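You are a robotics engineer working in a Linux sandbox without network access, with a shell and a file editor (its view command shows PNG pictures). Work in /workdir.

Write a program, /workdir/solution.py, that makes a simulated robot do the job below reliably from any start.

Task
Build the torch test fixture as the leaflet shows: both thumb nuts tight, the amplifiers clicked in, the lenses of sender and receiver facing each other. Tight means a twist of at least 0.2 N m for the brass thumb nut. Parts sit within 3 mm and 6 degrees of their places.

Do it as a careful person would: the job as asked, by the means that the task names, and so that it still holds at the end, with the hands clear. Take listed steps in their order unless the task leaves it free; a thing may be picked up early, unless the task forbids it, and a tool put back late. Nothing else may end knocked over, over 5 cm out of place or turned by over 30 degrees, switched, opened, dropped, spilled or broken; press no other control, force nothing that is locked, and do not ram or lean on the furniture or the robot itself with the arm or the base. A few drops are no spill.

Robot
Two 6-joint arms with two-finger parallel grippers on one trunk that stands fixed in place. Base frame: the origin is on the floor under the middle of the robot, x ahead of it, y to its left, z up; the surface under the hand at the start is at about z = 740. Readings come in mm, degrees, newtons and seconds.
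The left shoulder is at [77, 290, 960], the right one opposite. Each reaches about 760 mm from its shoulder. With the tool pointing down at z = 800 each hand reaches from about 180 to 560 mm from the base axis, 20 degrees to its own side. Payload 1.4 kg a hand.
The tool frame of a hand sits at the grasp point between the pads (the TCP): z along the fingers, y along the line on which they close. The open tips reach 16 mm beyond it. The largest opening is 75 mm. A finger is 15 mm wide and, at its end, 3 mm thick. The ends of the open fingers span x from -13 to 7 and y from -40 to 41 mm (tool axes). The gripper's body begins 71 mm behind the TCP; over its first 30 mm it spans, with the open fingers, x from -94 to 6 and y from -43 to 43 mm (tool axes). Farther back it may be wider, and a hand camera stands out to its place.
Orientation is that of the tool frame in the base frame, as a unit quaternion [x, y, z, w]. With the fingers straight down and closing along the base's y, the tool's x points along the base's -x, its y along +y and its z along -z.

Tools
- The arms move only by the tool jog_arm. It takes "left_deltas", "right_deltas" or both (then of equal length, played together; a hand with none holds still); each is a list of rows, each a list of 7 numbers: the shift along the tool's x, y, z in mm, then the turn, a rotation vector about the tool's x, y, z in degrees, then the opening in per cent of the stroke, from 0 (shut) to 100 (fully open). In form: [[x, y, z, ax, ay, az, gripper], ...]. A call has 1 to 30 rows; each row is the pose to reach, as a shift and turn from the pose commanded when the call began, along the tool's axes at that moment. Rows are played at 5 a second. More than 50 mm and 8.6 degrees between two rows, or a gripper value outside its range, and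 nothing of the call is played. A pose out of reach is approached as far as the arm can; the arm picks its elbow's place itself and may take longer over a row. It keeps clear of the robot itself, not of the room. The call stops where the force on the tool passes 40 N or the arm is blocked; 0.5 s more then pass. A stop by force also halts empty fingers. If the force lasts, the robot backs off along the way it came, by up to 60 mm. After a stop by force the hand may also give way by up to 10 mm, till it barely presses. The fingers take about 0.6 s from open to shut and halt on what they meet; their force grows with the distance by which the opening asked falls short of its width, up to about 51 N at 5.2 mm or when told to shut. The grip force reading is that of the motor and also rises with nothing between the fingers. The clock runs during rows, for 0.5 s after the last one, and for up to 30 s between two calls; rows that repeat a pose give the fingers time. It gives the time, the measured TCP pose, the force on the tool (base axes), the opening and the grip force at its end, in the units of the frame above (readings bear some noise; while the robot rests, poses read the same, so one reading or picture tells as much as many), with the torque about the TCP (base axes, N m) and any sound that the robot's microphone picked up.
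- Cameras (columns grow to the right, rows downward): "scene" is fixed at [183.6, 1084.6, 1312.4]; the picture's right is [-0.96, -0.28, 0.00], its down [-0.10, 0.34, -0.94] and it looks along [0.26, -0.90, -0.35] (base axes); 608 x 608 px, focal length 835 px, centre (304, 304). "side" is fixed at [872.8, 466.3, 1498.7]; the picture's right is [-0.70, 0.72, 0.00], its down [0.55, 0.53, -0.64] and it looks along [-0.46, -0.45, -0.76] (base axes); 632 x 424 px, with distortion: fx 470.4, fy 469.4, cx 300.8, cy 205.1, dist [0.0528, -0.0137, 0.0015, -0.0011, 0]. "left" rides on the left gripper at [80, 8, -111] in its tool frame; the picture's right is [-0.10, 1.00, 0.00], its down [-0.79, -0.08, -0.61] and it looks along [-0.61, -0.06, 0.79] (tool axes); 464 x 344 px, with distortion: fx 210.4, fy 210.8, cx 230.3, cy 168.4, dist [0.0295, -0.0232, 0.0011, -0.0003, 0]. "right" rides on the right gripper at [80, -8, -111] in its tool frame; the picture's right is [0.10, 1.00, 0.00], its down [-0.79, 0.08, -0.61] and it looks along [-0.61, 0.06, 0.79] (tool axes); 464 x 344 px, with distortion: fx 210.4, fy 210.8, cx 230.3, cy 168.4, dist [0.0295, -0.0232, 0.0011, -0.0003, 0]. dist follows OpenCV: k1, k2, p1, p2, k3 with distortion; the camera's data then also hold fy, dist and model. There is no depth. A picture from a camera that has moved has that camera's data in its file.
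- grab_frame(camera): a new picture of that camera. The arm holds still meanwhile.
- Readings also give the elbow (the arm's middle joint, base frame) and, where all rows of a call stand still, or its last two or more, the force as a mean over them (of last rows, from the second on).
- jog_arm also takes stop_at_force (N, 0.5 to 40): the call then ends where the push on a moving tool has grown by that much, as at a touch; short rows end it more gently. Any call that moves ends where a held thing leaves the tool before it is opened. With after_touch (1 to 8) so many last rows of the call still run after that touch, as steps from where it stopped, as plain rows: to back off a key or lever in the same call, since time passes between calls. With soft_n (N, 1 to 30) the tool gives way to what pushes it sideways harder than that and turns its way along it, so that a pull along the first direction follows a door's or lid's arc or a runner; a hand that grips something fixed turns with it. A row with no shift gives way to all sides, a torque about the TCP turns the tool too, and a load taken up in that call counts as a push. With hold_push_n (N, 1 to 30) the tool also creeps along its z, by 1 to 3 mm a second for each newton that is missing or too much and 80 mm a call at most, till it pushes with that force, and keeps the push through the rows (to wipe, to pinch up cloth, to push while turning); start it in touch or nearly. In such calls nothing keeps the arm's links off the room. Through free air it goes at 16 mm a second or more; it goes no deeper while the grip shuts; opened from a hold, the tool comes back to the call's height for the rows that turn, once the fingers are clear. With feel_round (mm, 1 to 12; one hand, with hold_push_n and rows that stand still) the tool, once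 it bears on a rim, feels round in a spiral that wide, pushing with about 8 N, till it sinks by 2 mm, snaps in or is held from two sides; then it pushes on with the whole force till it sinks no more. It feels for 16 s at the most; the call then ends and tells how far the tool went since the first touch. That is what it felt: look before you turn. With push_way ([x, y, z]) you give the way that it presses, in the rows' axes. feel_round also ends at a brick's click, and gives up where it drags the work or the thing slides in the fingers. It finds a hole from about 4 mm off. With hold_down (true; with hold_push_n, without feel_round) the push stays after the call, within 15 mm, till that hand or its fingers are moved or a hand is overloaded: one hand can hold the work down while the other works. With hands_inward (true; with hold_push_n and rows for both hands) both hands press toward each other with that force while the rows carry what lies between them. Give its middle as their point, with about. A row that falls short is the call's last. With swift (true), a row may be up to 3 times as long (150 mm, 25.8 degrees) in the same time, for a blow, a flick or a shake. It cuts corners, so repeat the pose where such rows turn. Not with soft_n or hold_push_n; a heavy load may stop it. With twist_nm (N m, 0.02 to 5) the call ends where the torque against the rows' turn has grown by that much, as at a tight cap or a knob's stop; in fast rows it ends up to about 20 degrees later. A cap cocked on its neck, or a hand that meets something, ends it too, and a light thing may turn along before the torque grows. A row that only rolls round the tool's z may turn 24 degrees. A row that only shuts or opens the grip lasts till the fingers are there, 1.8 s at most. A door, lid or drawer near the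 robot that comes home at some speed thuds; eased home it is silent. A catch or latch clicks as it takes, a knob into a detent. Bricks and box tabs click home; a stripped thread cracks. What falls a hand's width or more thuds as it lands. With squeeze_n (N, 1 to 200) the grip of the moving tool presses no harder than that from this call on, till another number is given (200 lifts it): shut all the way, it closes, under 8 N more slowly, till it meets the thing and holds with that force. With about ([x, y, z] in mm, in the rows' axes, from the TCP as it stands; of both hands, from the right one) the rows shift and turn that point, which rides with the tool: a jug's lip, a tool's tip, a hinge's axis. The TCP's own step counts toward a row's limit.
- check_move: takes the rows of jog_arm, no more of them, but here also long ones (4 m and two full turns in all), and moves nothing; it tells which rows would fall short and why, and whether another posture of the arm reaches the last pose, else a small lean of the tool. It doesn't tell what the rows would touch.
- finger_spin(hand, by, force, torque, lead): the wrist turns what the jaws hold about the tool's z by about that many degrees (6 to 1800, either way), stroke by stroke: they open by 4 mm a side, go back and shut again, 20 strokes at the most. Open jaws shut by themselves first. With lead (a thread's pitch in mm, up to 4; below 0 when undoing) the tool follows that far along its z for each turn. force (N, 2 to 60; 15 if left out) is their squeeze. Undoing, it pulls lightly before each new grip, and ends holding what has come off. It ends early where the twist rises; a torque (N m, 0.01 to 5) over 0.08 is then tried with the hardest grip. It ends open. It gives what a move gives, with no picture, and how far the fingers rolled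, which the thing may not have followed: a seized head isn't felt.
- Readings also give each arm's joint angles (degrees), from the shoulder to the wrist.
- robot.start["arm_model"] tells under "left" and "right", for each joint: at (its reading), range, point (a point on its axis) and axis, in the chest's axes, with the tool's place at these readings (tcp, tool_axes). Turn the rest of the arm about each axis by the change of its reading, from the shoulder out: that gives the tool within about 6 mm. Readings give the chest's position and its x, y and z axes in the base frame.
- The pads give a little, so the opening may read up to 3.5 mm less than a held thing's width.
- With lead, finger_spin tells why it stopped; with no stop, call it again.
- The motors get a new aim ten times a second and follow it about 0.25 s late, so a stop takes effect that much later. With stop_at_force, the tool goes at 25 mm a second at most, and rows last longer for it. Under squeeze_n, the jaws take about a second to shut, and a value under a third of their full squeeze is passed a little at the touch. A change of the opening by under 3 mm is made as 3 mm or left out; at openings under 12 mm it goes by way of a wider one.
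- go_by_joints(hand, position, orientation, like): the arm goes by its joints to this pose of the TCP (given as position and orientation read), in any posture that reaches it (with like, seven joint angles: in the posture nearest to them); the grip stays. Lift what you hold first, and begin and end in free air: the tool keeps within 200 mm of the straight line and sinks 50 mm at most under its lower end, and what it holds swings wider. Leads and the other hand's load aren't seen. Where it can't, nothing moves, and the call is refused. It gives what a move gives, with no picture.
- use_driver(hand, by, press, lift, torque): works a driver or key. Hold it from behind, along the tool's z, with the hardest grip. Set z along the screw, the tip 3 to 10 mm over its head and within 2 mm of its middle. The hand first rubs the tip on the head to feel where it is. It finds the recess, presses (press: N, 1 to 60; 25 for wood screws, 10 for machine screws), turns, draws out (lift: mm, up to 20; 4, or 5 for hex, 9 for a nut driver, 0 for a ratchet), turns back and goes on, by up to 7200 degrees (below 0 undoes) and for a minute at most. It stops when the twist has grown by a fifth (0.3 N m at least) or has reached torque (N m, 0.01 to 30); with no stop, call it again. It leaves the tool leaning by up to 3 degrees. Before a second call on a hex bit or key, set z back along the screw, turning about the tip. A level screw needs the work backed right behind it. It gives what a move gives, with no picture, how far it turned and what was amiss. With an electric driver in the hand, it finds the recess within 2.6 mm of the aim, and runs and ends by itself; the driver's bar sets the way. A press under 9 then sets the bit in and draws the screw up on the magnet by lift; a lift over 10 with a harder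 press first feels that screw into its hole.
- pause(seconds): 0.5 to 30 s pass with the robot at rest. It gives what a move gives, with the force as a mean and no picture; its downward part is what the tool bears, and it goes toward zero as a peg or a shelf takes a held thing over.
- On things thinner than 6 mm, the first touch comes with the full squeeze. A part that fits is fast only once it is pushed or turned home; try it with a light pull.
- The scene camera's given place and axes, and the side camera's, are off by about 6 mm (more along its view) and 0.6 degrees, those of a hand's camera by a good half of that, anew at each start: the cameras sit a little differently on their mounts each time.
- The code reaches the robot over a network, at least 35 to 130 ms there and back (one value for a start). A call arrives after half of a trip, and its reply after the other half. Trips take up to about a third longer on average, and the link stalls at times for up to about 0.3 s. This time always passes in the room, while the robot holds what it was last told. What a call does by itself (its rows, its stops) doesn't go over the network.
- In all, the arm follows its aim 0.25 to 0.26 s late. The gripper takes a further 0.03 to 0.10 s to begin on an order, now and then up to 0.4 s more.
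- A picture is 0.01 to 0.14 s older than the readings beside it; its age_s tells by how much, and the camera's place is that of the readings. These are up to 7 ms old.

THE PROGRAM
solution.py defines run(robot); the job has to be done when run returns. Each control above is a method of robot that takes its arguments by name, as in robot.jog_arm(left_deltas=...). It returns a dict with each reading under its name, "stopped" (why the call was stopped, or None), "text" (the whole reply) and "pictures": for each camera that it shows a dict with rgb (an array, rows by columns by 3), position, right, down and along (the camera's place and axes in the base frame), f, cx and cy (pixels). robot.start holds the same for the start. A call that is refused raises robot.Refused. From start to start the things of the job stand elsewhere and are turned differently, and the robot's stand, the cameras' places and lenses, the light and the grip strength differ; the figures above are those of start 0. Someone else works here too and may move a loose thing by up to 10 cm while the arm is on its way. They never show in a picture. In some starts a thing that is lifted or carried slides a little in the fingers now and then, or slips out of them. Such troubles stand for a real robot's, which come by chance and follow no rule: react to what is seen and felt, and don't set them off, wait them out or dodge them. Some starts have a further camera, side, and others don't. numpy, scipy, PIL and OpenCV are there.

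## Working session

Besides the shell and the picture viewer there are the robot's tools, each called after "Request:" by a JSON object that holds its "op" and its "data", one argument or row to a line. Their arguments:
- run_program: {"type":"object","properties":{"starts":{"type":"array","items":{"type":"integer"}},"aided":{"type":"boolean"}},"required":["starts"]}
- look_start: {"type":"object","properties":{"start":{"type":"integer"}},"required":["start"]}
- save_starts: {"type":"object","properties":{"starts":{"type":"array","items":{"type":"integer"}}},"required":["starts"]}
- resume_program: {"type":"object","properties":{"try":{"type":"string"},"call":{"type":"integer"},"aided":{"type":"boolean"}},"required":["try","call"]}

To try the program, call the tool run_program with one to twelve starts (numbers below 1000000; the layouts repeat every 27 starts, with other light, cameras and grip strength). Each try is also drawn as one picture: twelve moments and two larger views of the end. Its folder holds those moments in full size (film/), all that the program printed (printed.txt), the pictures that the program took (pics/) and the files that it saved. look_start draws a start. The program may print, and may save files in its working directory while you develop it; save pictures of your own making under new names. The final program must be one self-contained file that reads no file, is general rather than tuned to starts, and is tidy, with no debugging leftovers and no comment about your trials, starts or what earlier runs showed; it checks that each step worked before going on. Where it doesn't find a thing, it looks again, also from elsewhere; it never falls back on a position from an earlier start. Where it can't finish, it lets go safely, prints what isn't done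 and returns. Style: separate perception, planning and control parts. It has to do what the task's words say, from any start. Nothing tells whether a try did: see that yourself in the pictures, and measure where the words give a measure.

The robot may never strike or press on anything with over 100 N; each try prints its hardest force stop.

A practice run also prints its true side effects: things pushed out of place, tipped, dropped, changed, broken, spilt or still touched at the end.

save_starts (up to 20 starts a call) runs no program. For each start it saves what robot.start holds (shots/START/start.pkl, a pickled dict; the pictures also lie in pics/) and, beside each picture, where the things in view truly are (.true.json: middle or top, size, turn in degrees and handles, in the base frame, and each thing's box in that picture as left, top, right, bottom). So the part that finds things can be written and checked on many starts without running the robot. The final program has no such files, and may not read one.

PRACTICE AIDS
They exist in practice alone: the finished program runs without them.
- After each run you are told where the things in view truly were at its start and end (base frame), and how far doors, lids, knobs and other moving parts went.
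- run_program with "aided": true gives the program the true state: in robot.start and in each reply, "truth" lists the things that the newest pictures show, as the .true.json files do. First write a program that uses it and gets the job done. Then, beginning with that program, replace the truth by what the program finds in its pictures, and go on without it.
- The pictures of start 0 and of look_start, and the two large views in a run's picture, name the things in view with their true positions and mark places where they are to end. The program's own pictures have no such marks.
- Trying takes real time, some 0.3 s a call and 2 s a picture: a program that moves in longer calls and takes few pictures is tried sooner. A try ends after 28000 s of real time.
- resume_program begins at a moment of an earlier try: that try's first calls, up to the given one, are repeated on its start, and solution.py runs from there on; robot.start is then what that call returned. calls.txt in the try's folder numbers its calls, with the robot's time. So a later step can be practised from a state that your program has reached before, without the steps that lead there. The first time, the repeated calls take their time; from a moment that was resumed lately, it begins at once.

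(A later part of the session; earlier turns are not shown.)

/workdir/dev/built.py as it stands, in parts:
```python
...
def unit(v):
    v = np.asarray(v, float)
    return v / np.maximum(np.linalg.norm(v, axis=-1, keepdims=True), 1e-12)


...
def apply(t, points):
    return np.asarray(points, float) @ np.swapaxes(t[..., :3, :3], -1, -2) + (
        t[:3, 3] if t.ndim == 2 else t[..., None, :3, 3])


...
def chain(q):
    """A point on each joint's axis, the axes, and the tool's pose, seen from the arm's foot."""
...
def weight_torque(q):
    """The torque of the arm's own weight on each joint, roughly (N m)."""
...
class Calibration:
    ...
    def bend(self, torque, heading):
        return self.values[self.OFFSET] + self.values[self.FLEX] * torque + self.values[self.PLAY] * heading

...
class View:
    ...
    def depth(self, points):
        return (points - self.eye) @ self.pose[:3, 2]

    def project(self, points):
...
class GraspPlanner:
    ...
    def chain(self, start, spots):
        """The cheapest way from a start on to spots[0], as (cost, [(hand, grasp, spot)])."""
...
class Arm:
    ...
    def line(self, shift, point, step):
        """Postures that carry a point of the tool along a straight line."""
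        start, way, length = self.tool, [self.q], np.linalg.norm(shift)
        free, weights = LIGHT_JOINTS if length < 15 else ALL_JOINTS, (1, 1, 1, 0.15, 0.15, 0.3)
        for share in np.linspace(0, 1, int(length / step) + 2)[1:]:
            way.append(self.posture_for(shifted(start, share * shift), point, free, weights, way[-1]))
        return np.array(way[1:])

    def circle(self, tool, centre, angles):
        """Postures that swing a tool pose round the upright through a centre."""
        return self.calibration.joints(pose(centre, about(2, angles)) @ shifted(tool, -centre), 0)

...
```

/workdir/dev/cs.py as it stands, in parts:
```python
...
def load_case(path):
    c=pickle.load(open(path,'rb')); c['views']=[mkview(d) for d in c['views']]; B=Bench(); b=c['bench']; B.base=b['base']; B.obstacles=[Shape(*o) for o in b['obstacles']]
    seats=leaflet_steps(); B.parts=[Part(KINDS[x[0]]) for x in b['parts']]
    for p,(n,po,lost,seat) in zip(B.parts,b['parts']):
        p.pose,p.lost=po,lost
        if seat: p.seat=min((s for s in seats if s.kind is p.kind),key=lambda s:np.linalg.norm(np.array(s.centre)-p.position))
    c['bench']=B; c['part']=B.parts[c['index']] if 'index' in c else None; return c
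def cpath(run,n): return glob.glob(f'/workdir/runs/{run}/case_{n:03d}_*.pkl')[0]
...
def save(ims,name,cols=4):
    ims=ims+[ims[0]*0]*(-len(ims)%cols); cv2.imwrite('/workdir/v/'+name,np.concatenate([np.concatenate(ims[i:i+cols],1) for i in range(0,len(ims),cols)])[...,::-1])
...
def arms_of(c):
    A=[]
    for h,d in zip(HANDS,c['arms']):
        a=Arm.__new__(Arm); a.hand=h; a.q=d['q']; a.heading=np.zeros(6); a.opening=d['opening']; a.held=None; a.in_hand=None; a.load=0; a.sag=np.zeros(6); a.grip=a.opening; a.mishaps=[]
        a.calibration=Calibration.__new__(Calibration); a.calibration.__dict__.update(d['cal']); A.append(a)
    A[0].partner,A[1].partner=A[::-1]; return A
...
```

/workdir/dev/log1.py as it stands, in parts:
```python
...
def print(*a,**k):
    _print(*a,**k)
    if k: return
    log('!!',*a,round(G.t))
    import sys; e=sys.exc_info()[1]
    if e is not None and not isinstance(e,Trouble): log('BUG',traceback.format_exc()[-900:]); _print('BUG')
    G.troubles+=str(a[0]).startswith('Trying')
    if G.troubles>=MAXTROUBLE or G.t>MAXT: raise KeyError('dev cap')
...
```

```bash
cd /workdir; cat src/e_find.py
```

```text
# ----------------------------------------------------------------------------
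# Perception: finding the parts and the leaflet
# ----------------------------------------------------------------------------
TINTS = dict(red=(7, 9, 0.42), orange=(21, 11, 0.38), brass=(42, 12, 0.33), yellow=(58, 14, 0.2),
             green=(114, 32, 0.14), blue=(222, 18, 0.22))  # hue, its spread, least saturation
PALLORS = dict(glass=(45, 0.06), steel=(91, 0.06), white=(121, 0.25))  # window in pixels, least brightness over the mat
FLOORS = [MATERIAL[name] for name in ("table", "mat", "base", "cradle", "room", "paper")]
CLEAR_LEAD, SURE_BELIEF, FAIR_BELIEF, LEAST_BELIEF = 10.0, 0.95, 0.78, 0.58
BENCH_AREA = np.array([(-250.0, -420.0), (230.0, 410.0)])


def ramp(values, zero, one):
    return np.clip((values - zero) / (one - zero), -1, 1)


def backdrop_of(view, scene):
    """The material that the known things put at each pixel, and their distance from the camera."""
    pixels = np.mgrid[0:view.height:2, 0:view.width:2][::-1] + 0.5
    distance, index = scene.cast(view.eye, view.rays(pixels.reshape(2, -1).T))
    materials = np.where(index < 0, MATERIAL["room"], scene.material[index])
    return [np.kron(values.reshape(pixels.shape[1:]), np.ones((2, 2), values.dtype))[:view.height, :view.width]
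            for values in (materials, np.float32(distance.clip(0, 9e3)))]


def excess(values, mask, window, unit_size):
    """By how much values exceed their median nearby, within a mask."""
    if not mask.any():
        return values * 0
    level = (values - np.median(values[mask])) / unit_size + 128
    return (level - cv2.medianBlur(np.where(mask, np.clip(level, 0, 255), 128).astype(np.uint8), window)) * unit_size


def tint(view, material):
    """How much each pixel has the hue of a vivid material, from -1 to 1."""
    hue, saturation, _ = cv2.split(cv2.cvtColor(view.image(0.78) + 1, cv2.COLOR_RGB2HSV))
    middle, spread, least = TINTS[material]
    return np.minimum(ramp(np.abs((hue - middle + 180) % 360 - 180), spread, 0.6 * spread),
                      ramp(saturation, least, 1.25 * least))


def likeness(view, backdrop, material):
    """How much each pixel looks like a material, from -1 to 1; 0 where the view cannot tell."""
    image = view.image(0.78) + 1
    _, saturation, value = cv2.split(cv2.cvtColor(image, cv2.COLOR_RGB2HSV))
    if material in TINTS:
        like = tint(view, material)
    elif material == "plate":
        like = ramp(value, 90, 75)
    else:
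        mat, table = (cv2.erode(np.uint8(backdrop == MATERIAL[name]) * view.free, np.ones((3, 3))) > 0
                      for name in ("mat", "table"))
        blueness = cv2.GaussianBlur(np.log(image[..., 2] / image[..., 0]), (0, 0), 1.0)
        window, least = PALLORS[material]
        like = (mat * ramp(excess(np.log(value), mat, window, 0.005), least, least + 0.08)
                + table * ramp(excess(blueness, table, 121, 0.002), 0.022, 0.045)) * (saturation < 0.25) * (value > 90)
        like = np.maximum(like, -0.3) if material == "steel" else like
    alike = [MATERIAL[material]] + [MATERIAL["cloth"]] * (material in ("red", "blue"))
    mute = np.isin(backdrop, alike) | (like < 0) & ~np.isin(backdrop, FLOORS) | (view.free == 0)
    return np.where(mute, 0, like).astype(np.float32)


def sharpest(views, point, count):
    """The views that show a point largest."""
    showing = [view for view in views if view.shows(view.project(point), 6) and view.depth(point) > 40]
    return sorted(showing, key=lambda view: np.linalg.norm(point - view.eye) / view.focal[0])[:count]


def ground_near(scene, centre, reach):
    """A function that gives the height of the known things under points within reach of a centre."""
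    firm = scene[~np.isin(scene.material, [MATERIAL[name] for name in ("room", "paper", "cloth")])]
    steps = np.arange(-reach, reach + 2, 2.0)
    rays = unit(np.stack(np.meshgrid(steps, steps, [-1e5], indexing="ij"), -1).reshape(-1, 3))
    heights = TABLE_TOP + np.maximum(1e5 + firm.cast(np.r_[centre[:2], TABLE_TOP + 1e5], rays)[0] * rays[:, 2], 0)

    def height(points):
        cells = np.clip(np.round((points[..., :2] - centre[:2] + reach) / 2), 0, len(steps) - 1).astype(int)
        return heights[cells[..., 0] * len(steps) + cells[..., 1]]
    return height


def dropped(kind, poses, height):
    """The poses raised or lowered until the part touches what is under it."""
    points = apply(poses, kind.shape.skin(5) * 0.97)
    rise = np.max(height(points) - points[..., 2], -1) + 0.03 * np.max(poses[:, None, 2, 3] - points[..., 2], -1)
    return shifted(poses, np.outer(rise, EZ))


def label_contrast(views, place):
    """How much better an amplifier's two lines of print match the hands' views as it stands than upside down."""
    grid = np.mgrid[7:8, -18:18.1:1, -10:10.1:1][:, 0].transpose(1, 2, 0)
    ink = sum((np.abs(grid[..., 1]) < half) & (np.abs(grid[..., 2] - z) < 2.3) for half, z in ((15.5, 6), (9, -1.8)))
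    pattern = ink - ink[:, ::-1] - (ink - ink[:, ::-1]).mean(0)
    total = 0.0
    for view in views:
        facing = unit(apply(inverse(place), view.eye))[0]
        pixels = view.project(apply(place, grid * (np.sign(facing), 1, 1)))
        if view.camera in HANDS and abs(facing) > 0.35 and view.shows(pixels).all():
            brightness = np.log(view.sample(pixels, view.light).mean(2) + 1e-3) / 2.2
            total -= np.clip(np.sum(pattern * brightness) / np.sum(pattern ** 2), -0.1, 0.1)
    return total


def pixels_round(view, shape):
    """A grid of pixels over a shape's picture, and the area that each stands for."""
    corners = view.project(shape.skin())
    pixels = np.stack(np.meshgrid(*np.linspace(corners.min(0), corners.max(0), 40).T), -1).reshape(-1, 2)
    return pixels, np.prod(np.ptp(corners, axis=0)) / len(pixels)


def lens_gaps(views, kind, places, others):
    """For each pose of a sensor, by how many pixels the views favour a gap in its colour where the lens would be."""
    gaps, body, lens = np.zeros(len(places)), kind.shape[:1], kind.shape[1:2].grown(-0.5)
    for view in views:
        pixels, area = pixels_round(view, body.at(places[0]))
        rays, like = view.rays(pixels), view.sample(pixels, tint(view, kind.colour)) * view.shows(pixels)
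        before = np.isfinite(body.grown(-1.5).at(places[0]).cast(view.eye, rays)[0])
        behind = (body.at(places[0]) + others).cast(view.eye, rays)[0]
        gaps -= [area * like[before & (lens.at(place).cast(view.eye, rays)[0] < behind)].sum() for place in places]
    return gaps


def righted(kind, place):
    """The level pose nearest to a given one."""
    axis, steepest = place[:3, 2], place[:3, np.argmax(np.abs(place[2, :3]))]
    lying = kind.is_round and abs(axis[2]) < 0.7
    righting = swing(axis, axis * (1, 1, 0)) if lying else swing(steepest * np.sign(steepest[2]), EZ)
    return pose(place[:3, 3], righting @ place[:3, :3])


def levelled(kind, place, scene):
    """The pose near a given one in which a part rests level on flat ground; None if there is none."""
    level = righted(kind, place)
    ground = ground_near(scene, place[:3, 3], kind.radius + 4)(apply(level, np.r_[[np.zeros(3)], 0.85 * kind.skin]))
    rise, lean = ground.max() - kind.shape.at(level).lowest(), np.linalg.norm(twist_between(place, level))
    return shifted(level, rise * EZ) if ground[0] > ground.max() - 0.5 and abs(rise) < 8 and lean < 12 else None


def resting_fit(kind, views, place, others, seated=False):
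    """A fit near a pose: level on the ground or in a seat, unless the views clearly show the part leaning."""
    free = align(views, kind.shape, place, doubt_of(2, 5), others, (4, 2.5, 1.5))
    level = righted(kind, place) if seated else levelled(kind, place, others)
    if level is None:
        return free
    doubt = doubt_of((1, 1, 2.5) if seated else (2, 2, 0.1), (0.1, 0.1, 5))
    flat = align(views, kind.shape, level, doubt, others, (4, 2.5, 1.5))
    return flat if flat.merit > free.merit - 0.12 * free.seen - 3 else free


def marks(kind, views, places, others, seated):
    """The merit that each pose gains from an amplifier's print or a sensor's lens."""
    if kind is AMPLIFIER and not seated:
        return 200 * np.array([label_contrast(views, place) for place in places])
    return 0.2 * lens_gaps(views, kind, places, others) if kind in SENSORS else np.zeros(len(places))


def best_look_alike(kind, views, place, others, favour=0.0, seated=False):
    """The best fit among a favoured pose and those that are easily mistaken for it, and its lead over the next."""
    rivals = place @ kind.look_alikes
    if seated or levelled(kind, place, others) is not None:
        rivals = rivals[np.abs(rivals[:, 2, 3] - place[2, 3]) < 4]
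    if kind in SENSORS:
        merits = [align(views, kind.shape, rival, doubt_of(0.5, 1), others, [1.5]).merit for rival in rivals]
        rivals = rivals[np.argsort(merits + marks(kind, views, rivals, others, seated))[-3:]]
    fits = [resting_fit(kind, views, p, others, seated) for p in [place, *rivals]]
    merits = np.array([fit.merit + marks(kind, views, [fit.pose], others, seated)[0] for fit in fits])
    merits[0] += favour
    best = fits[np.argmax(merits)]
    differing = [merit for merit, fit in zip(merits, fits) if kind.offset(best.pose, fit.pose)[1] > 30]
    return best, merits.max() - max(differing, default=-np.inf)


@dataclass
class Sighting:
    """A fit, the views it rests on, how convincing it is, and its lead over poses that look alike."""
    fit: Fit
    views: list
    belief: float
    lead: float


class Finder:
    """Searches views for a kind of part among the things that are known."""

    def __init__(self, views, scene, kind):
        self.views, self.scene, self.kind = views, scene, kind
        self.materials = [kind.colour] + ["steel"] * (kind is GAUGE)
        self.leaflet, self.maps, self.ranges = scene[scene.material == MATERIAL["paper"]], {}, {}
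        for view in views:
            backdrop, self.ranges[view] = backdrop_of(view, scene)
            self.maps.update({(view, name): likeness(view, backdrop, name) for name in self.materials})

    def sees(self, view, points, pixels):
        """Whether points are in a view and not behind a known thing."""
        unhidden = np.linalg.norm(points - view.eye, axis=-1) < view.sample(pixels, self.ranges[view]) + 15
        return view.shows(pixels) & (view.depth(points) > 40) & unhidden

    def support(self, views, material, points):
        """How well the views agree that there is a material at each point."""
        votes = np.array([view.sample(pixels, self.maps[view, material]) * self.sees(view, points, pixels)
                          for view, pixels in ((view, view.project(points)) for view in views)])
        return votes.sum(0) / (np.abs(votes).sum(0) + 0.7)

    def proposals(self, area, count):
        """The likeliest places in an area, from patches of the part's colour that stand out from their surroundings."""
        levels = [749.0, 757.0, 768.0, 782.0, 800.0] + [830.0] * (self.kind is GAUGE)
        grid = np.stack(np.meshgrid(*(np.arange(*ends, 4.0) for ends in area.T), levels, indexing="ij"), -1)
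        support = np.where(self.leaflet.distance(grid) < 4, -1, self.support(self.views, self.kind.colour, grid))
        size = np.median(self.kind.shape.half[self.kind.shape.material == MATERIAL[self.kind.colour]][0]) / 4
        merit = cv2.GaussianBlur(support, (0, 0), 0.45 * size)
        merit -= 0.6 * cv2.morphologyEx(merit + 1, cv2.MORPH_OPEN, np.ones((int(4 * size) + 7,) * 2))
        points = []
        while len(points) < count and merit.max() > -0.25:
            points.append(grid[np.unravel_index(np.argmax(merit), merit.shape)])
            merit[np.linalg.norm((grid - points[-1])[..., :2], axis=-1) < 0.6 * self.kind.radius + 8] = -np.inf
        return points

    def colour_score(self, views, poses):
        """How well each pose puts the part's surface on its colour, and the air round it off that colour."""
        scores = []
        for material in self.materials:
            solids = self.kind.shape[self.kind.shape.material == MATERIAL[material]]
            inside, outside = (self.support(views, material, apply(poses, solids.grown(by).skin())) for by in (-1.5, 5))
            scores.append(inside.mean(1) - 0.3 * np.maximum(outside, 0).mean(1))
        return np.average(scores, 0, [1, 0.5][:len(scores)])

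    def colour_share(self, views, place):
        """How much of the part's picture at a pose has its colour, less how much of the air round it has."""
        shape, sums = self.kind.shape.at(place), np.full(4, 1e-6)
        for view in views:
            pixels, area = pixels_round(view, shape.grown(6))
            (_, core), (_, body), (_, rim), (distance, halo) = (
                shape.grown(by).cast(view.eye, view.rays(pixels)) for by in (-1, 0, 1.5, 5))
            shown = view.shows(pixels) & (distance < view.sample(pixels, self.ranges[view]) + 8)
            for material in self.materials:
                like, coloured = view.sample(pixels, self.maps[view, material]), shape.material == MATERIAL[material]
                inside, outside = like[shown & (core >= 0) & coloured[body]], like[shown & (rim < 0) & coloured[halo]]
                counts = np.array([inside.sum(), np.sum(np.abs(inside) + 0.15), outside.clip(0).sum(), len(outside)])
                sums += counts * np.sqrt(area * len(pixels) / max(len(inside), 1))
        return sums[0] / sums[1] - 0.6 * sums[2] / (sums[3] + 0.01)

    def belief(self, views, fit):
        """How convincing a fit is; 1 is good. Clear edges make up for colours that are lost in the shade."""
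        return fit.share + max(self.colour_share(views, fit.pose), 2 * fit.share - 0.35)

    def rough_poses(self, views, point):
        """For each way that the part can rest, the pose near a point that best matches the colours."""
        kind, random = self.kind, np.random.default_rng(0)
        height = ground_near(self.scene, point, 1.6 * kind.radius + 16)
        found = []
        leaning = [about(1, 55)] * (kind in (GAUGE, POST, HOLDER) and bool(self.leaflet.distance(point) < 35))
        for rest in kind.rests[:1] if kind in SENSORS else kind.rests + leaning:
            best = np.zeros((1, 5))
            for count, scatter in ((420, (*[2 + 0.2 * kind.radius] * 2, 9, 9, 200)), (200, (2.5, 2.5, 6, 6, 10)),
                                   (200, (1.3, 1.3, 4, 4, 5))):
                draws = best[np.arange(count) % len(best)] + scatter * random.normal(size=(count, 5))
                draws[::2, 2:4] = 0
                rotations = turn(draws[:, 2:] * (1, 1, 0)) @ about(2, draws[:, 4]) @ rest
                centres = point + draws[:, :3] * (1, 1, 0) - rotations @ kind.patch
                poses = dropped(kind, pose(centres, rotations), height)
                scores = self.colour_score(views, poses) - 0.00017 * kind.radius * np.linalg.norm(draws[:, 2:4], axis=1)
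                best = draws[np.argsort(-scores)[:10]]
            found.append((scores.max(), poses[np.argmax(scores)]))
        top = max(score for score, _ in found)
        return [place for score, place in found if score > max(top - 0.25, 0)]

    def examine(self, point):
        """The best sighting of the part near a point; None if there is nothing like it."""
        views = sharpest([view for view in self.views if self.sees(view, point, view.project(point))], point, 6)
        fits = [align(views, self.kind.shape, place, doubt_of(3, 120 / self.kind.radius), self.scene, (6, 4, 2.5, 1.5))
                for place in (self.rough_poses(views, point) if views else [])]
        return self.examine_pose(views, max(fits, key=lambda fit: fit.merit).pose) if fits else None

    def examine_pose(self, views, place):
        fit, lead = best_look_alike(self.kind, views, place, self.scene)
        return Sighting(fit, views, self.belief(views, fit), lead)

    def search(self, area):
        """Sightings of the part in an area, the most convincing first."""
        sightings = []
        if self.kind is PLATE:
            sightings.append(self.examine_pose(sharpest(self.views, PLATE_ON_CRADLES[:3, 3], 6), PLATE_ON_CRADLES))
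        for point in [] if sightings and sightings[0].fit.share > 0.5 else self.proposals(area, 5):
            sightings += filter(None, [self.examine(point)])
            if sightings and sightings[-1].belief > 1.2:
                break
        return sorted(sightings, key=lambda sighting: -sighting.belief)


def leaflet_pose(x, yaw):
    return pose((x, 0, TABLE_TOP), about(2, yaw) @ about(1, LEAFLET_LEAN))


def find_leaflet(views):
    """The leaflet behind the mat, as the leaning plane on which the views show the same print."""
    def agreement(place, step):
        across = np.arange(-400, 401, step)
        grid = apply(place, np.stack(np.meshgrid([0], across, np.arange(15, 200, step)), -1).reshape(-1, 3))
        details = []
        for view, grey in zip(views, greys):
            pixels = view.project(grid).reshape(len(across), -1, 2)
            facing = unit(view.eye - grid) @ place[:3, 0] < -0.3
            shown = np.uint8(view.shows(pixels) & (facing & (view.depth(grid) > 60)).reshape(len(across), -1))
            patch = view.sample(pixels, grey)
            detail = np.clip(cv2.GaussianBlur(patch, (0, 0), 0.8) - cv2.GaussianBlur(patch, (0, 0), 2.5), -0.08, 0.08)
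            details.append(detail * cv2.erode(shown, np.ones((5, 5))))
        columns = np.sum(np.sum(details, 0) ** 2 - np.sum(np.square(details), 0), 1) * step ** 2
        return across, columns

    greys = [np.log(view.image(1.3).mean(2) + 5) for view in views]
    best = np.array([180.0, 0.0])
    for step, xs, yaws in ((8.0, range(-80, 81, 8), range(-20, 21, 4)), (4.0, range(-9, 10, 3), range(-3, 4))):
        best = max(best + list(itertools.product(xs, yaws)), key=lambda c: agreement(leaflet_pose(*c), step)[1].sum())
    across, columns = agreement(leaflet_pose(*best), 4.0)
    inked = np.minimum(columns, 0.3 * np.percentile(columns, 85))
    printed = np.convolve(inked, np.ones(int(LEAFLET_WIDTH / 4) - 10), "same")
    middle = np.mean(across[printed > 0.97 * printed.max()])
    return box(78, middle, 160, LEAFLET_WIDTH + 20, 0, LEAFLET_HEIGHT, "paper").at(leaflet_pose(*best))
```

```bash
cd /workdir; cat src/f_eyes.py; cat dev/x2.py dev/cs.py dev/load.py
```

```text
# ----------------------------------------------------------------------------
# Perception: the bench, the cameras and the parts in their pictures
# ----------------------------------------------------------------------------
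@dataclass(eq=False)
class Part:
    """One part: where it was last seen and how surely, the views that show it there, and its seat once it is in.

    The bar is the belief that a sighting of it needs; it is lower for a part that lies where it hardly shows."""
    kind: Kind
    pose: np.ndarray = None
    views: list = field(default_factory=list)
    belief: float = 0.0
    bar: float = FAIR_BELIEF
    lead: float = 0.0
    lost: bool = True
    seat: Seat = None
    fastened: bool = False

    @property
    def position(self):
        return self.pose[:3, 3]

    def accept(self, sighting):
        self.pose, self.views, self.lost = sighting.fit.pose, sighting.views, False
        self.belief, self.lead = sighting.belief, sighting.lead

    def lose(self):
        self.views, self.bar, self.lead, self.lost, self.seat, self.fastened = [], FAIR_BELIEF, 0.0, True, None, False


class Bench:
    """All that is known to stand on the table. The base lies loose on the mat, so it has a pose of its own."""

    def __init__(self):
        self.base, self.obstacles = pose(), []
        self.parts = [Part(kind) for kind, count in STOCK.items() for _ in range(count)]

    def surroundings(self, *without):
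        return union([TABLE, WALL, CLOTHS, CRADLES] + self.obstacles
                     + [part.kind.shape.at(part.pose) for part in self.parts if not part.lost and part not in without])

    def shape(self, *without):
        return MAT + (BASE + STUDS).at(self.base) + self.surroundings(*without)

    def landmarks(self):
        """The things by which a camera's place is found, and all the others."""
        buffers = [part for part in self.parts if part.seat and part.kind is BUFFER]
        return (union([MAT, (BASE + STUDS).at(self.base)] + [BUFFER.shape.at(part.pose) for part in buffers]),
                self.surroundings(*buffers))

    def loose(self):
        return [part for part in self.parts if not part.lost and not part.seat]

    def hides(self, part, eye):
        """Whether other things hide most of a part from an eye."""
        offsets = apply(part.pose, 0.7 * part.kind.skin) - eye
        return np.mean(self.shape(part).cast(eye, unit(offsets))[0] < np.linalg.norm(offsets, axis=1)) > 0.75

    def occupant(self, seat):
        return next((part for part in self.parts if seat and part.seat is seat), None)

    def goal(self, seat):
        """Where a seat is now, given how its host has come to sit."""
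        goal, host = self.base @ seat.pose, self.occupant(seat.host)
        return shifted(goal, (host.position - apply(self.base, seat.host.centre)) * (1, 1, 0)) if host else goal

    def move_base(self, base):
        for part in self.parts:
            if part.seat:
                part.pose = base @ inverse(self.base) @ part.pose
        self.base = base


class Eyes:
    """Takes pictures, finds from the fixture in them where each camera stands, and fits the parts to them."""

    def __init__(self, robot, bench, arms):
        self.robot, self.bench, self.arms = robot, bench, {arm.hand: arm for arm in arms}
        self.room_cameras = sorted(set(robot.start["pictures"]) - set(HANDS))
        self.balances, self.fixed = {}, {}

    def find_fixture(self, camera):
        """The fixture's pose in the base frame, by a new picture of a camera; None if that does not show it."""
        view, fits = View(self.robot.grab_frame(camera=camera)["pictures"][camera]), []
        doubt = doubt_of((22, 22, 8), 2.5 if camera in HANDS else (0.5, 0.5, 0.7))
        for x, y in itertools.product(range(360, 670, 50), range(-140, 170, 50)):
            view.pose = shifted(view.given, (-x, -y, 0))
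            fits.append(locate_camera(view, MAT + BASE, TABLE, doubt))
        best = max(fits, key=lambda fit: fit.share * (fit.expected > 80))
        return pose(apply(view.given @ inverse(best.pose), EZ * BASE_TOP) * (1, 1, 0)) if best.share > 0.3 else None

    def hide_arms(self, view):
        for arm in self.arms.values():
            centres = apply(arm.tool, gripper_balls(arm.hand, arm.opening))
            for piece in range(3 if view.camera == arm.hand else 4):
                view.free[silhouette(view, centres[PIECES == piece], RADII[PIECES == piece], 1.2) > 100] = 0
            if view.camera != arm.hand:
                joints = apply(arm.calibration.stand, chain(arm.q)[0])
                for k in range(4):
                    view.free[silhouette(view, joints[k:k + 2], np.array([48.0, 48.0]), 0) > 100] = 0

    def grab(self, camera):
        """A new picture, placed where its camera is believed to stand."""
        arm = self.arms.get(camera)
        if arm:
            arm.settle()
        view = View(self.robot.grab_frame(camera=camera)["pictures"][camera], self.balances.get(camera, np.ones(3)))
        view.camera = camera
        if arm:
            view.posture = arm.q, arm.heading
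            view.pose = arm.calibration.camera(*view.posture)
        else:
            view.pose, view.doubt = self.fixed[camera]
        self.hide_arms(view)
        return view

    def locate(self, view, calibration=None, doubt=None):
        """Corrects a view's pose by the landmarks in it, and returns their fit."""
        if calibration:
            view.pose = calibration.camera(*view.posture)
            view.doubt = calibration.doubt(*view.posture) + (0 if doubt is None else doubt)
        landmarks, others = self.bench.landmarks()
        fit = locate_camera(view, landmarks, others, view.doubt)
        if calibration and fit.expected > 40:
            wider = locate_camera(view, landmarks, others, view.doubt + doubt_of(3, 0.8))
            if wider.seen > fit.seen + 500 / fit.expected:
                fit, view.doubt = wider, view.doubt + doubt_of(3, 0.8)
        view.located = fit.share > 0.35 and fit.seen > 25
        if view.located:
            view.pose, view.doubt = fit.pose, np.linalg.inv(np.linalg.inv(view.doubt) + fit.information)
        return fit

    def look(self, camera):
        view = self.grab(camera)
        if camera in self.arms:
            calibration = self.arms[camera].calibration
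            fit = self.locate(view, calibration)
            if view.located:
                calibration.learn(*view.posture, fit)
        return view

    def look_round(self, arm):
        """Views from a hand and from the cameras of the room, with the base's place brought up to date."""
        views = [self.look(camera) for camera in self.fixed]
        self.track_base(views)
        return [self.look(arm.hand)] + views

    def balance(self, views):
        """Evens out a camera's colour cast by the grey of the mat."""
        gains = [mat_balance(view, self.bench.shape()) for view in views]
        gains = [gain for gain in gains if gain is not None]
        self.balances[views[0].camera] = np.median(gains, 0) if gains else np.ones(3)
        for view in views:
            view.set_balance(self.balances[views[0].camera])

    def calibrate_room_cameras(self, fixture):
        for camera in self.room_cameras:
            self.fixed[camera] = inverse(fixture) @ View(self.robot.start["pictures"][camera]).given, doubt_of(12, 0.7)
        views = [self.grab(camera) for camera in self.fixed]
        for view in views:
            self.locate(view)
            self.fixed[view.camera] = view.pose, view.doubt
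            self.balance([view])
            if not view.located:
                del self.fixed[view.camera]
        return [view for view in views if view.located]

    def calibrate(self, arm, views):
        """Learns an arm's errors from its first views; as one view may mislead, the clearest each get to go first."""
        def learn(order, guide=None):
            calibration, merit = copy.deepcopy(arm.calibration), 0.0
            for view in order:
                fit = self.locate(view, guide or calibration, doubt_of(1.5, 0.3))
                if view.located:
                    calibration.learn(*view.posture, fit)
                    merit += fit.merit
            return merit, calibration

        views = sorted(views, key=lambda view: -self.locate(view, arm.calibration).merit)
        guide = max((learn(views[k:] + views[:k]) for k in range(3)), key=lambda result: result[0])[1]
        calibration = learn(views, guide)[1]
        mount = find_mount(views, calibration.first_mount, arm.opening)
        if mount is None or sum(view.located for view in views) < 0.6 * len(views):
            return False
        arm.calibration, calibration.camera_in_tool = calibration, mount
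        self.balance(views)
        return True

    def take_stock(self, views):
        """Looks for all parts, the plainest first, so that these are not taken for the paler ones."""
        for part in self.bench.parts:
            sightings = Finder(views, self.bench.shape(), part.kind).search(BENCH_AREA)
            if sightings and sightings[0].belief > LEAST_BELIEF:
                part.accept(sightings[0])

    def track_base(self, views):
        """Follows the base where the cameras of the room show that it has slid."""
        views = [view.taken_as_exact() for view in views]
        bench, others = self.bench, MAT + STUDS.at(self.bench.base) + self.bench.surroundings()
        if not views:
            return
        fit = align(views, BASE, bench.base, doubt_of((3, 3, 0.01), (0.01, 0.01, 1.5)), others, (3, 2, 1.2))
        if fit.share < 0.3 and fit.expected > 80:
            doubt = doubt_of((40, 40, 0.01), (0.01, 0.01, 6))
            starts = search(views[0], BASE, bench.base, doubt, others, 60)
            fit = max([fit] + [align(views, BASE, bench.base, doubt, others, (4, 2, 1.2), start) for start in starts],
                      key=lambda f: f.merit)
        slide = twist_between(bench.base, fit.pose)
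        has_slid = slide @ fit.information @ slide > 25 and np.abs(slide * (1, 1, 0, 0, 0, 2.4)).max() > 0.8
        if fit.share > 0.3 and has_slid:
            bench.move_base(fit.pose)

    def sight(self, part, views):
        """A sighting of a part in new views, near where it was; its earlier views count too if it has not moved."""
        kind, others = part.kind, self.bench.shape(part)
        views = sharpest(views, part.position, len(views))
        if not views:
            return None
        finder = Finder(views, others, kind)
        fit = resting_fit(kind, views, part.pose, others, bool(part.seat))
        belief = finder.belief(views, fit)
        if belief < SURE_BELIEF:
            slid = search(views[0], kind.shape, part.pose, doubt_of((6, 6, 0.2), (0.5, 0.5, 8)), others, 25)[0]
            rivals = filter(None, [finder.examine_pose(views, slid), finder.examine(apply(part.pose, kind.patch))])
            rival = max(rivals, key=lambda sighting: sighting.belief)
            if rival.belief > belief + 0.2:
                return rival
        if belief > LEAST_BELIEF - 0.2 and np.linalg.norm(fit.pose[:3, 3] - part.position) < 3:
            views = views + sharpest(part.views, part.position, 4)
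        favour = min(part.lead, CLEAR_LEAD / 2 if part.views else 3 * CLEAR_LEAD)
        fit, lead = best_look_alike(kind, views, fit.pose, others, favour, bool(part.seat))
        fresh = align(finder.views, kind.shape, fit.pose, doubt_of(0.5, 1), others, (2.5, 1.5))
        return Sighting(fit, views, max(belief, finder.belief(finder.views, fresh)), lead)

    def sight_held(self, arm, views):
        """How the held part sits in the hand, by the hand's view (the first) and others; None if it does not show."""
        part, others = arm.held, self.bench.shape(arm.held)
        tool = views[0].pose @ inverse(arm.calibration.camera_in_tool)
        views = [views[0].taken_as_exact()] + views[1:]
        grip, axes = tool @ pose(PAD_CENTRE), tool[:3, :3]
        shape = part.kind.shape.at(inverse(pose(PAD_CENTRE)) @ arm.in_hand)
        fit = align(views, shape, grip, doubt_of((1.5, 0.5, 1.5), (0.7, 2.5, 0.7), axes), others, creases=True)
        slid = doubt_of((4, 0.6, 4), (1, 12, 1), axes)
        starts = search(views[0], shape, grip, slid, others, 25)
        other = max((align(views, shape, grip, slid, others, (4, 2.5, 1.5), start, creases=True) for start in starts),
                    key=lambda f: f.merit)
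        fit = other if other.merit > fit.merit + 8 + 0.25 * abs(fit.merit) else fit
        if fit.share < (0.08 if part.kind is POST else 0.2):
            return None
        return inverse(tool) @ fit.pose @ inverse(pose(PAD_CENTRE)) @ arm.in_hand
from cs import *
import sys
def rep(run,case,call):
    c=load_case(cpath(run,case)); B=c['bench']; m=[m for m in pickle.load(open(f'/workdir/runs/{run}/moves.pkl','rb')) if m['call']==call][0]
    T=m['tool1']; a=[a for a in arms_of(c) if a.hand==m['hand']][0]; print(run,m['hand'],T,a.opening,m['F'])
    pts=apply(T,gripper_balls(a.hand,a.opening)); P,_,_=chain(m['q1']); P=apply(a.calibration.stand,P); print('joints',P)
    for n,s in [(p.kind.name,p.kind.shape.at(p.pose)) for p in B.parts if not p.lost]+[('base',(BASE+STUDS).at(B.base)),('cloth',CLOTHS),('mat',MAT),('cr',CRADLES)]+[(f'ob{i}',o) for i,o in enumerate(B.obstacles)]:
        g=s.distance(pts)-RADII; i=np.argmin(g)
        if g[i]<30: print(' ',n,round(g[i],1),'ball',gripper_balls(a.hand,a.opening)[i],RADII[i],'at',pts[i])
    for t in c['truth']:
        if np.linalg.norm(np.array(t['centre'])-c['F']-T[:3,3])<200: print('  true',t['name'],np.array(t['centre'])-c['F'],t.get('tilt'))
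    return c
if __name__=='__main__':
    c=rep('032_start198',45,492); d=rep('032_start200',140,1275)
    save([cv2.resize(v.raw,(640,480)) for v in c['views']+d['views']],'t7.png',3)
"""load saved cases"""
from load import *
import glob,re
KINDS={k.name:k for k in STOCK}
def mkview(d):
    v=View.__new__(View); d=dict(d); v.raw=cv2.imdecode(d.pop('png'),-1); fr=cv2.imdecode(d.pop('free'),-1); v.__dict__.update(d); v.free=fr; v.set_balance(v.balance); return v
def load_case(path):
    c=pickle.load(open(path,'rb')); c['views']=[mkview(d) for d in c['views']]; B=Bench(); b=c['bench']; B.base=b['base']; B.obstacles=[Shape(*o) for o in b['obstacles']]
    seats=leaflet_steps(); B.parts=[Part(KINDS[x[0]]) for x in b['parts']]
    for p,(n,po,lost,seat) in zip(B.parts,b['parts']):
        p.pose,p.lost=po,lost
        if seat: p.seat=min((s for s in seats if s.kind is p.kind),key=lambda s:np.linalg.norm(np.array(s.centre)-p.position))
    c['bench']=B; c['part']=B.parts[c['index']] if 'index' in c else None; return c
def cpath(run,n): return glob.glob(f'/workdir/runs/{run}/case_{n:03d}_*.pkl')[0]
def true_of(c,kind,place):
    T=[t for t in c['truth'] if t['name']==kind.name]
    if not T: return None
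    p=apply(place,(3*('beam' in kind.name),0,0)); t=min(T,key=lambda t:np.linalg.norm(np.array(t['centre'])-c['F']-p)); return np.array(t['centre'])-c['F']-p,t
def crop(v,shape,others,s=5,half=45,extra=None):
    E=visible_edges(v,shape,others); im=overlay(v,E,s)
    if extra is not None: im=overlay(v,visible_edges(v,extra,others),s,(0,255,255),im)
    u=v.project(shape.centre.mean(0)); x0,y0=np.clip(u-half,0,[v.width-2*half,v.height-2*half]).astype(int)
    return im[y0*s:(y0+2*half)*s,x0*s:(x0+2*half)*s]
def save(ims,name,cols=4):
    ims=ims+[ims[0]*0]*(-len(ims)%cols); cv2.imwrite('/workdir/v/'+name,np.concatenate([np.concatenate(ims[i:i+cols],1) for i in range(0,len(ims),cols)])[...,::-1])
np.set_printoptions(precision=1,suppress=True,linewidth=200)
def arms_of(c):
    A=[]
    for h,d in zip(HANDS,c['arms']):
        a=Arm.__new__(Arm); a.hand=h; a.q=d['q']; a.heading=np.zeros(6); a.opening=d['opening']; a.held=None; a.in_hand=None; a.load=0; a.sag=np.zeros(6); a.grip=a.opening; a.mishaps=[]
        a.calibration=Calibration.__new__(Calibration); a.calibration.__dict__.update(d['cal']); A.append(a)
    A[0].partner,A[1].partner=A[::-1]; return A
def place_of(c):
    W=Workplace.__new__(Workplace); W.bench=c['bench']; W.arms=arms_of(c); W.keep_out=[]; return W
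import glob,sys,types
src=''.join(open(f).read()+'\n\n' for f in sorted(glob.glob('/workdir/src/*.py')))
open('/workdir/dev/built.py','w').write(src)
sys.path.insert(0,'/workdir/dev')
from built import *
from geo import pics,sheet,start,pickle,json
def overlay(v,E,s=3,col=(255,0,255),im=None):
    if im is None: im=cv2.resize(v.raw,None,fx=s,fy=s,interpolation=cv2.INTER_CUBIC)
    P=E.points if hasattr(E,'points') else E
    for u in v.project(P): cv2.circle(im,tuple(np.round(((u+.5)*s-.5)*16).astype(int).tolist()),12,col,-1,cv2.LINE_AA,4)
    return im
```

```bash
cd /workdir/dev; export OMP_NUM_THREADS=1; cat > w1.py <<'E'
from cs import *
import sys
def draw(c,hand,cams=('scene','side'),s=4,half=75,balls=()):
    a=[a for a in arms_of(c) if a.hand==hand][0]
    q=a.q+a.calibration.bend(weight_torque(a.q),0)
    P,A,T=chain(q); S=a.calibration.stand; P=apply(S,P); A=A@S[:3,:3].T; T=S@T
    ims=[]
    for v in c['views']:
        if v.camera not in cams: continue
        im=cv2.resize(v.raw,None,fx=s,fy=s,interpolation=cv2.INTER_CUBIC)
        def px(p): return tuple(np.round((v.project(np.array(p))+.5)*s-.5).astype(int).tolist())
        cv2.line(im,px(P[3]),px(P[4]),(255,0,255),1); cv2.line(im,px(P[2]),px(P[3]),(255,0,255),1)
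        cv2.line(im,px(P[4]),px(P[4]+A[5]*166),(0,255,0),1)
        for k in range(-80,81,20): cv2.circle(im,px(P[4]+A[4]*k),3,(255,255,0) if k>0 else (0,255,255),-1)
        for k in range(-40,41,20): cv2.circle(im,px(P[3]+A[3]*k),3,(255,0,0),-1)
        z=unit(P[4]-P[3]); y=np.cross(z,A[4])
        for (bx,by,bz,r) in balls:
            p=P[4]+A[4]*bx+y*by+z*bz; cv2.circle(im,px(p),int(r*v.focal[0]/v.depth(p)*s),(255,128,0),1)
        u=v.project(P[4]); h=int(150*v.focal[0]/v.depth(P[4]))
        im=cv2.copyMakeBorder(im,h*s,h*s,h*s,h*s,cv2.BORDER_CONSTANT); x0,y0=np.clip(u,0,[v.width-1,v.height-1]).astype(int)
        ims.append(cv2.resize(im[y0*s:(y0+2*h)*s,x0*s:(x0+2*h)*s],(560,560),interpolation=cv2.INTER_AREA))
    print(hand,a.q)
    return ims
if __name__=='__main__':
    ims=[]
    for run,n,h in (('032_start198',45,'left'),('032_start200',140,'right')):
        ims+=draw(load_case(cpath(run,n)),h)
    save(ims,'t8.png',3)
E
python w1.py
```

```text
left [  3.6  56.4  83.8  71.4  25.6 -39.8]
right [ 37.5  52.4  90.2  71.5  15.  -16.9]
```

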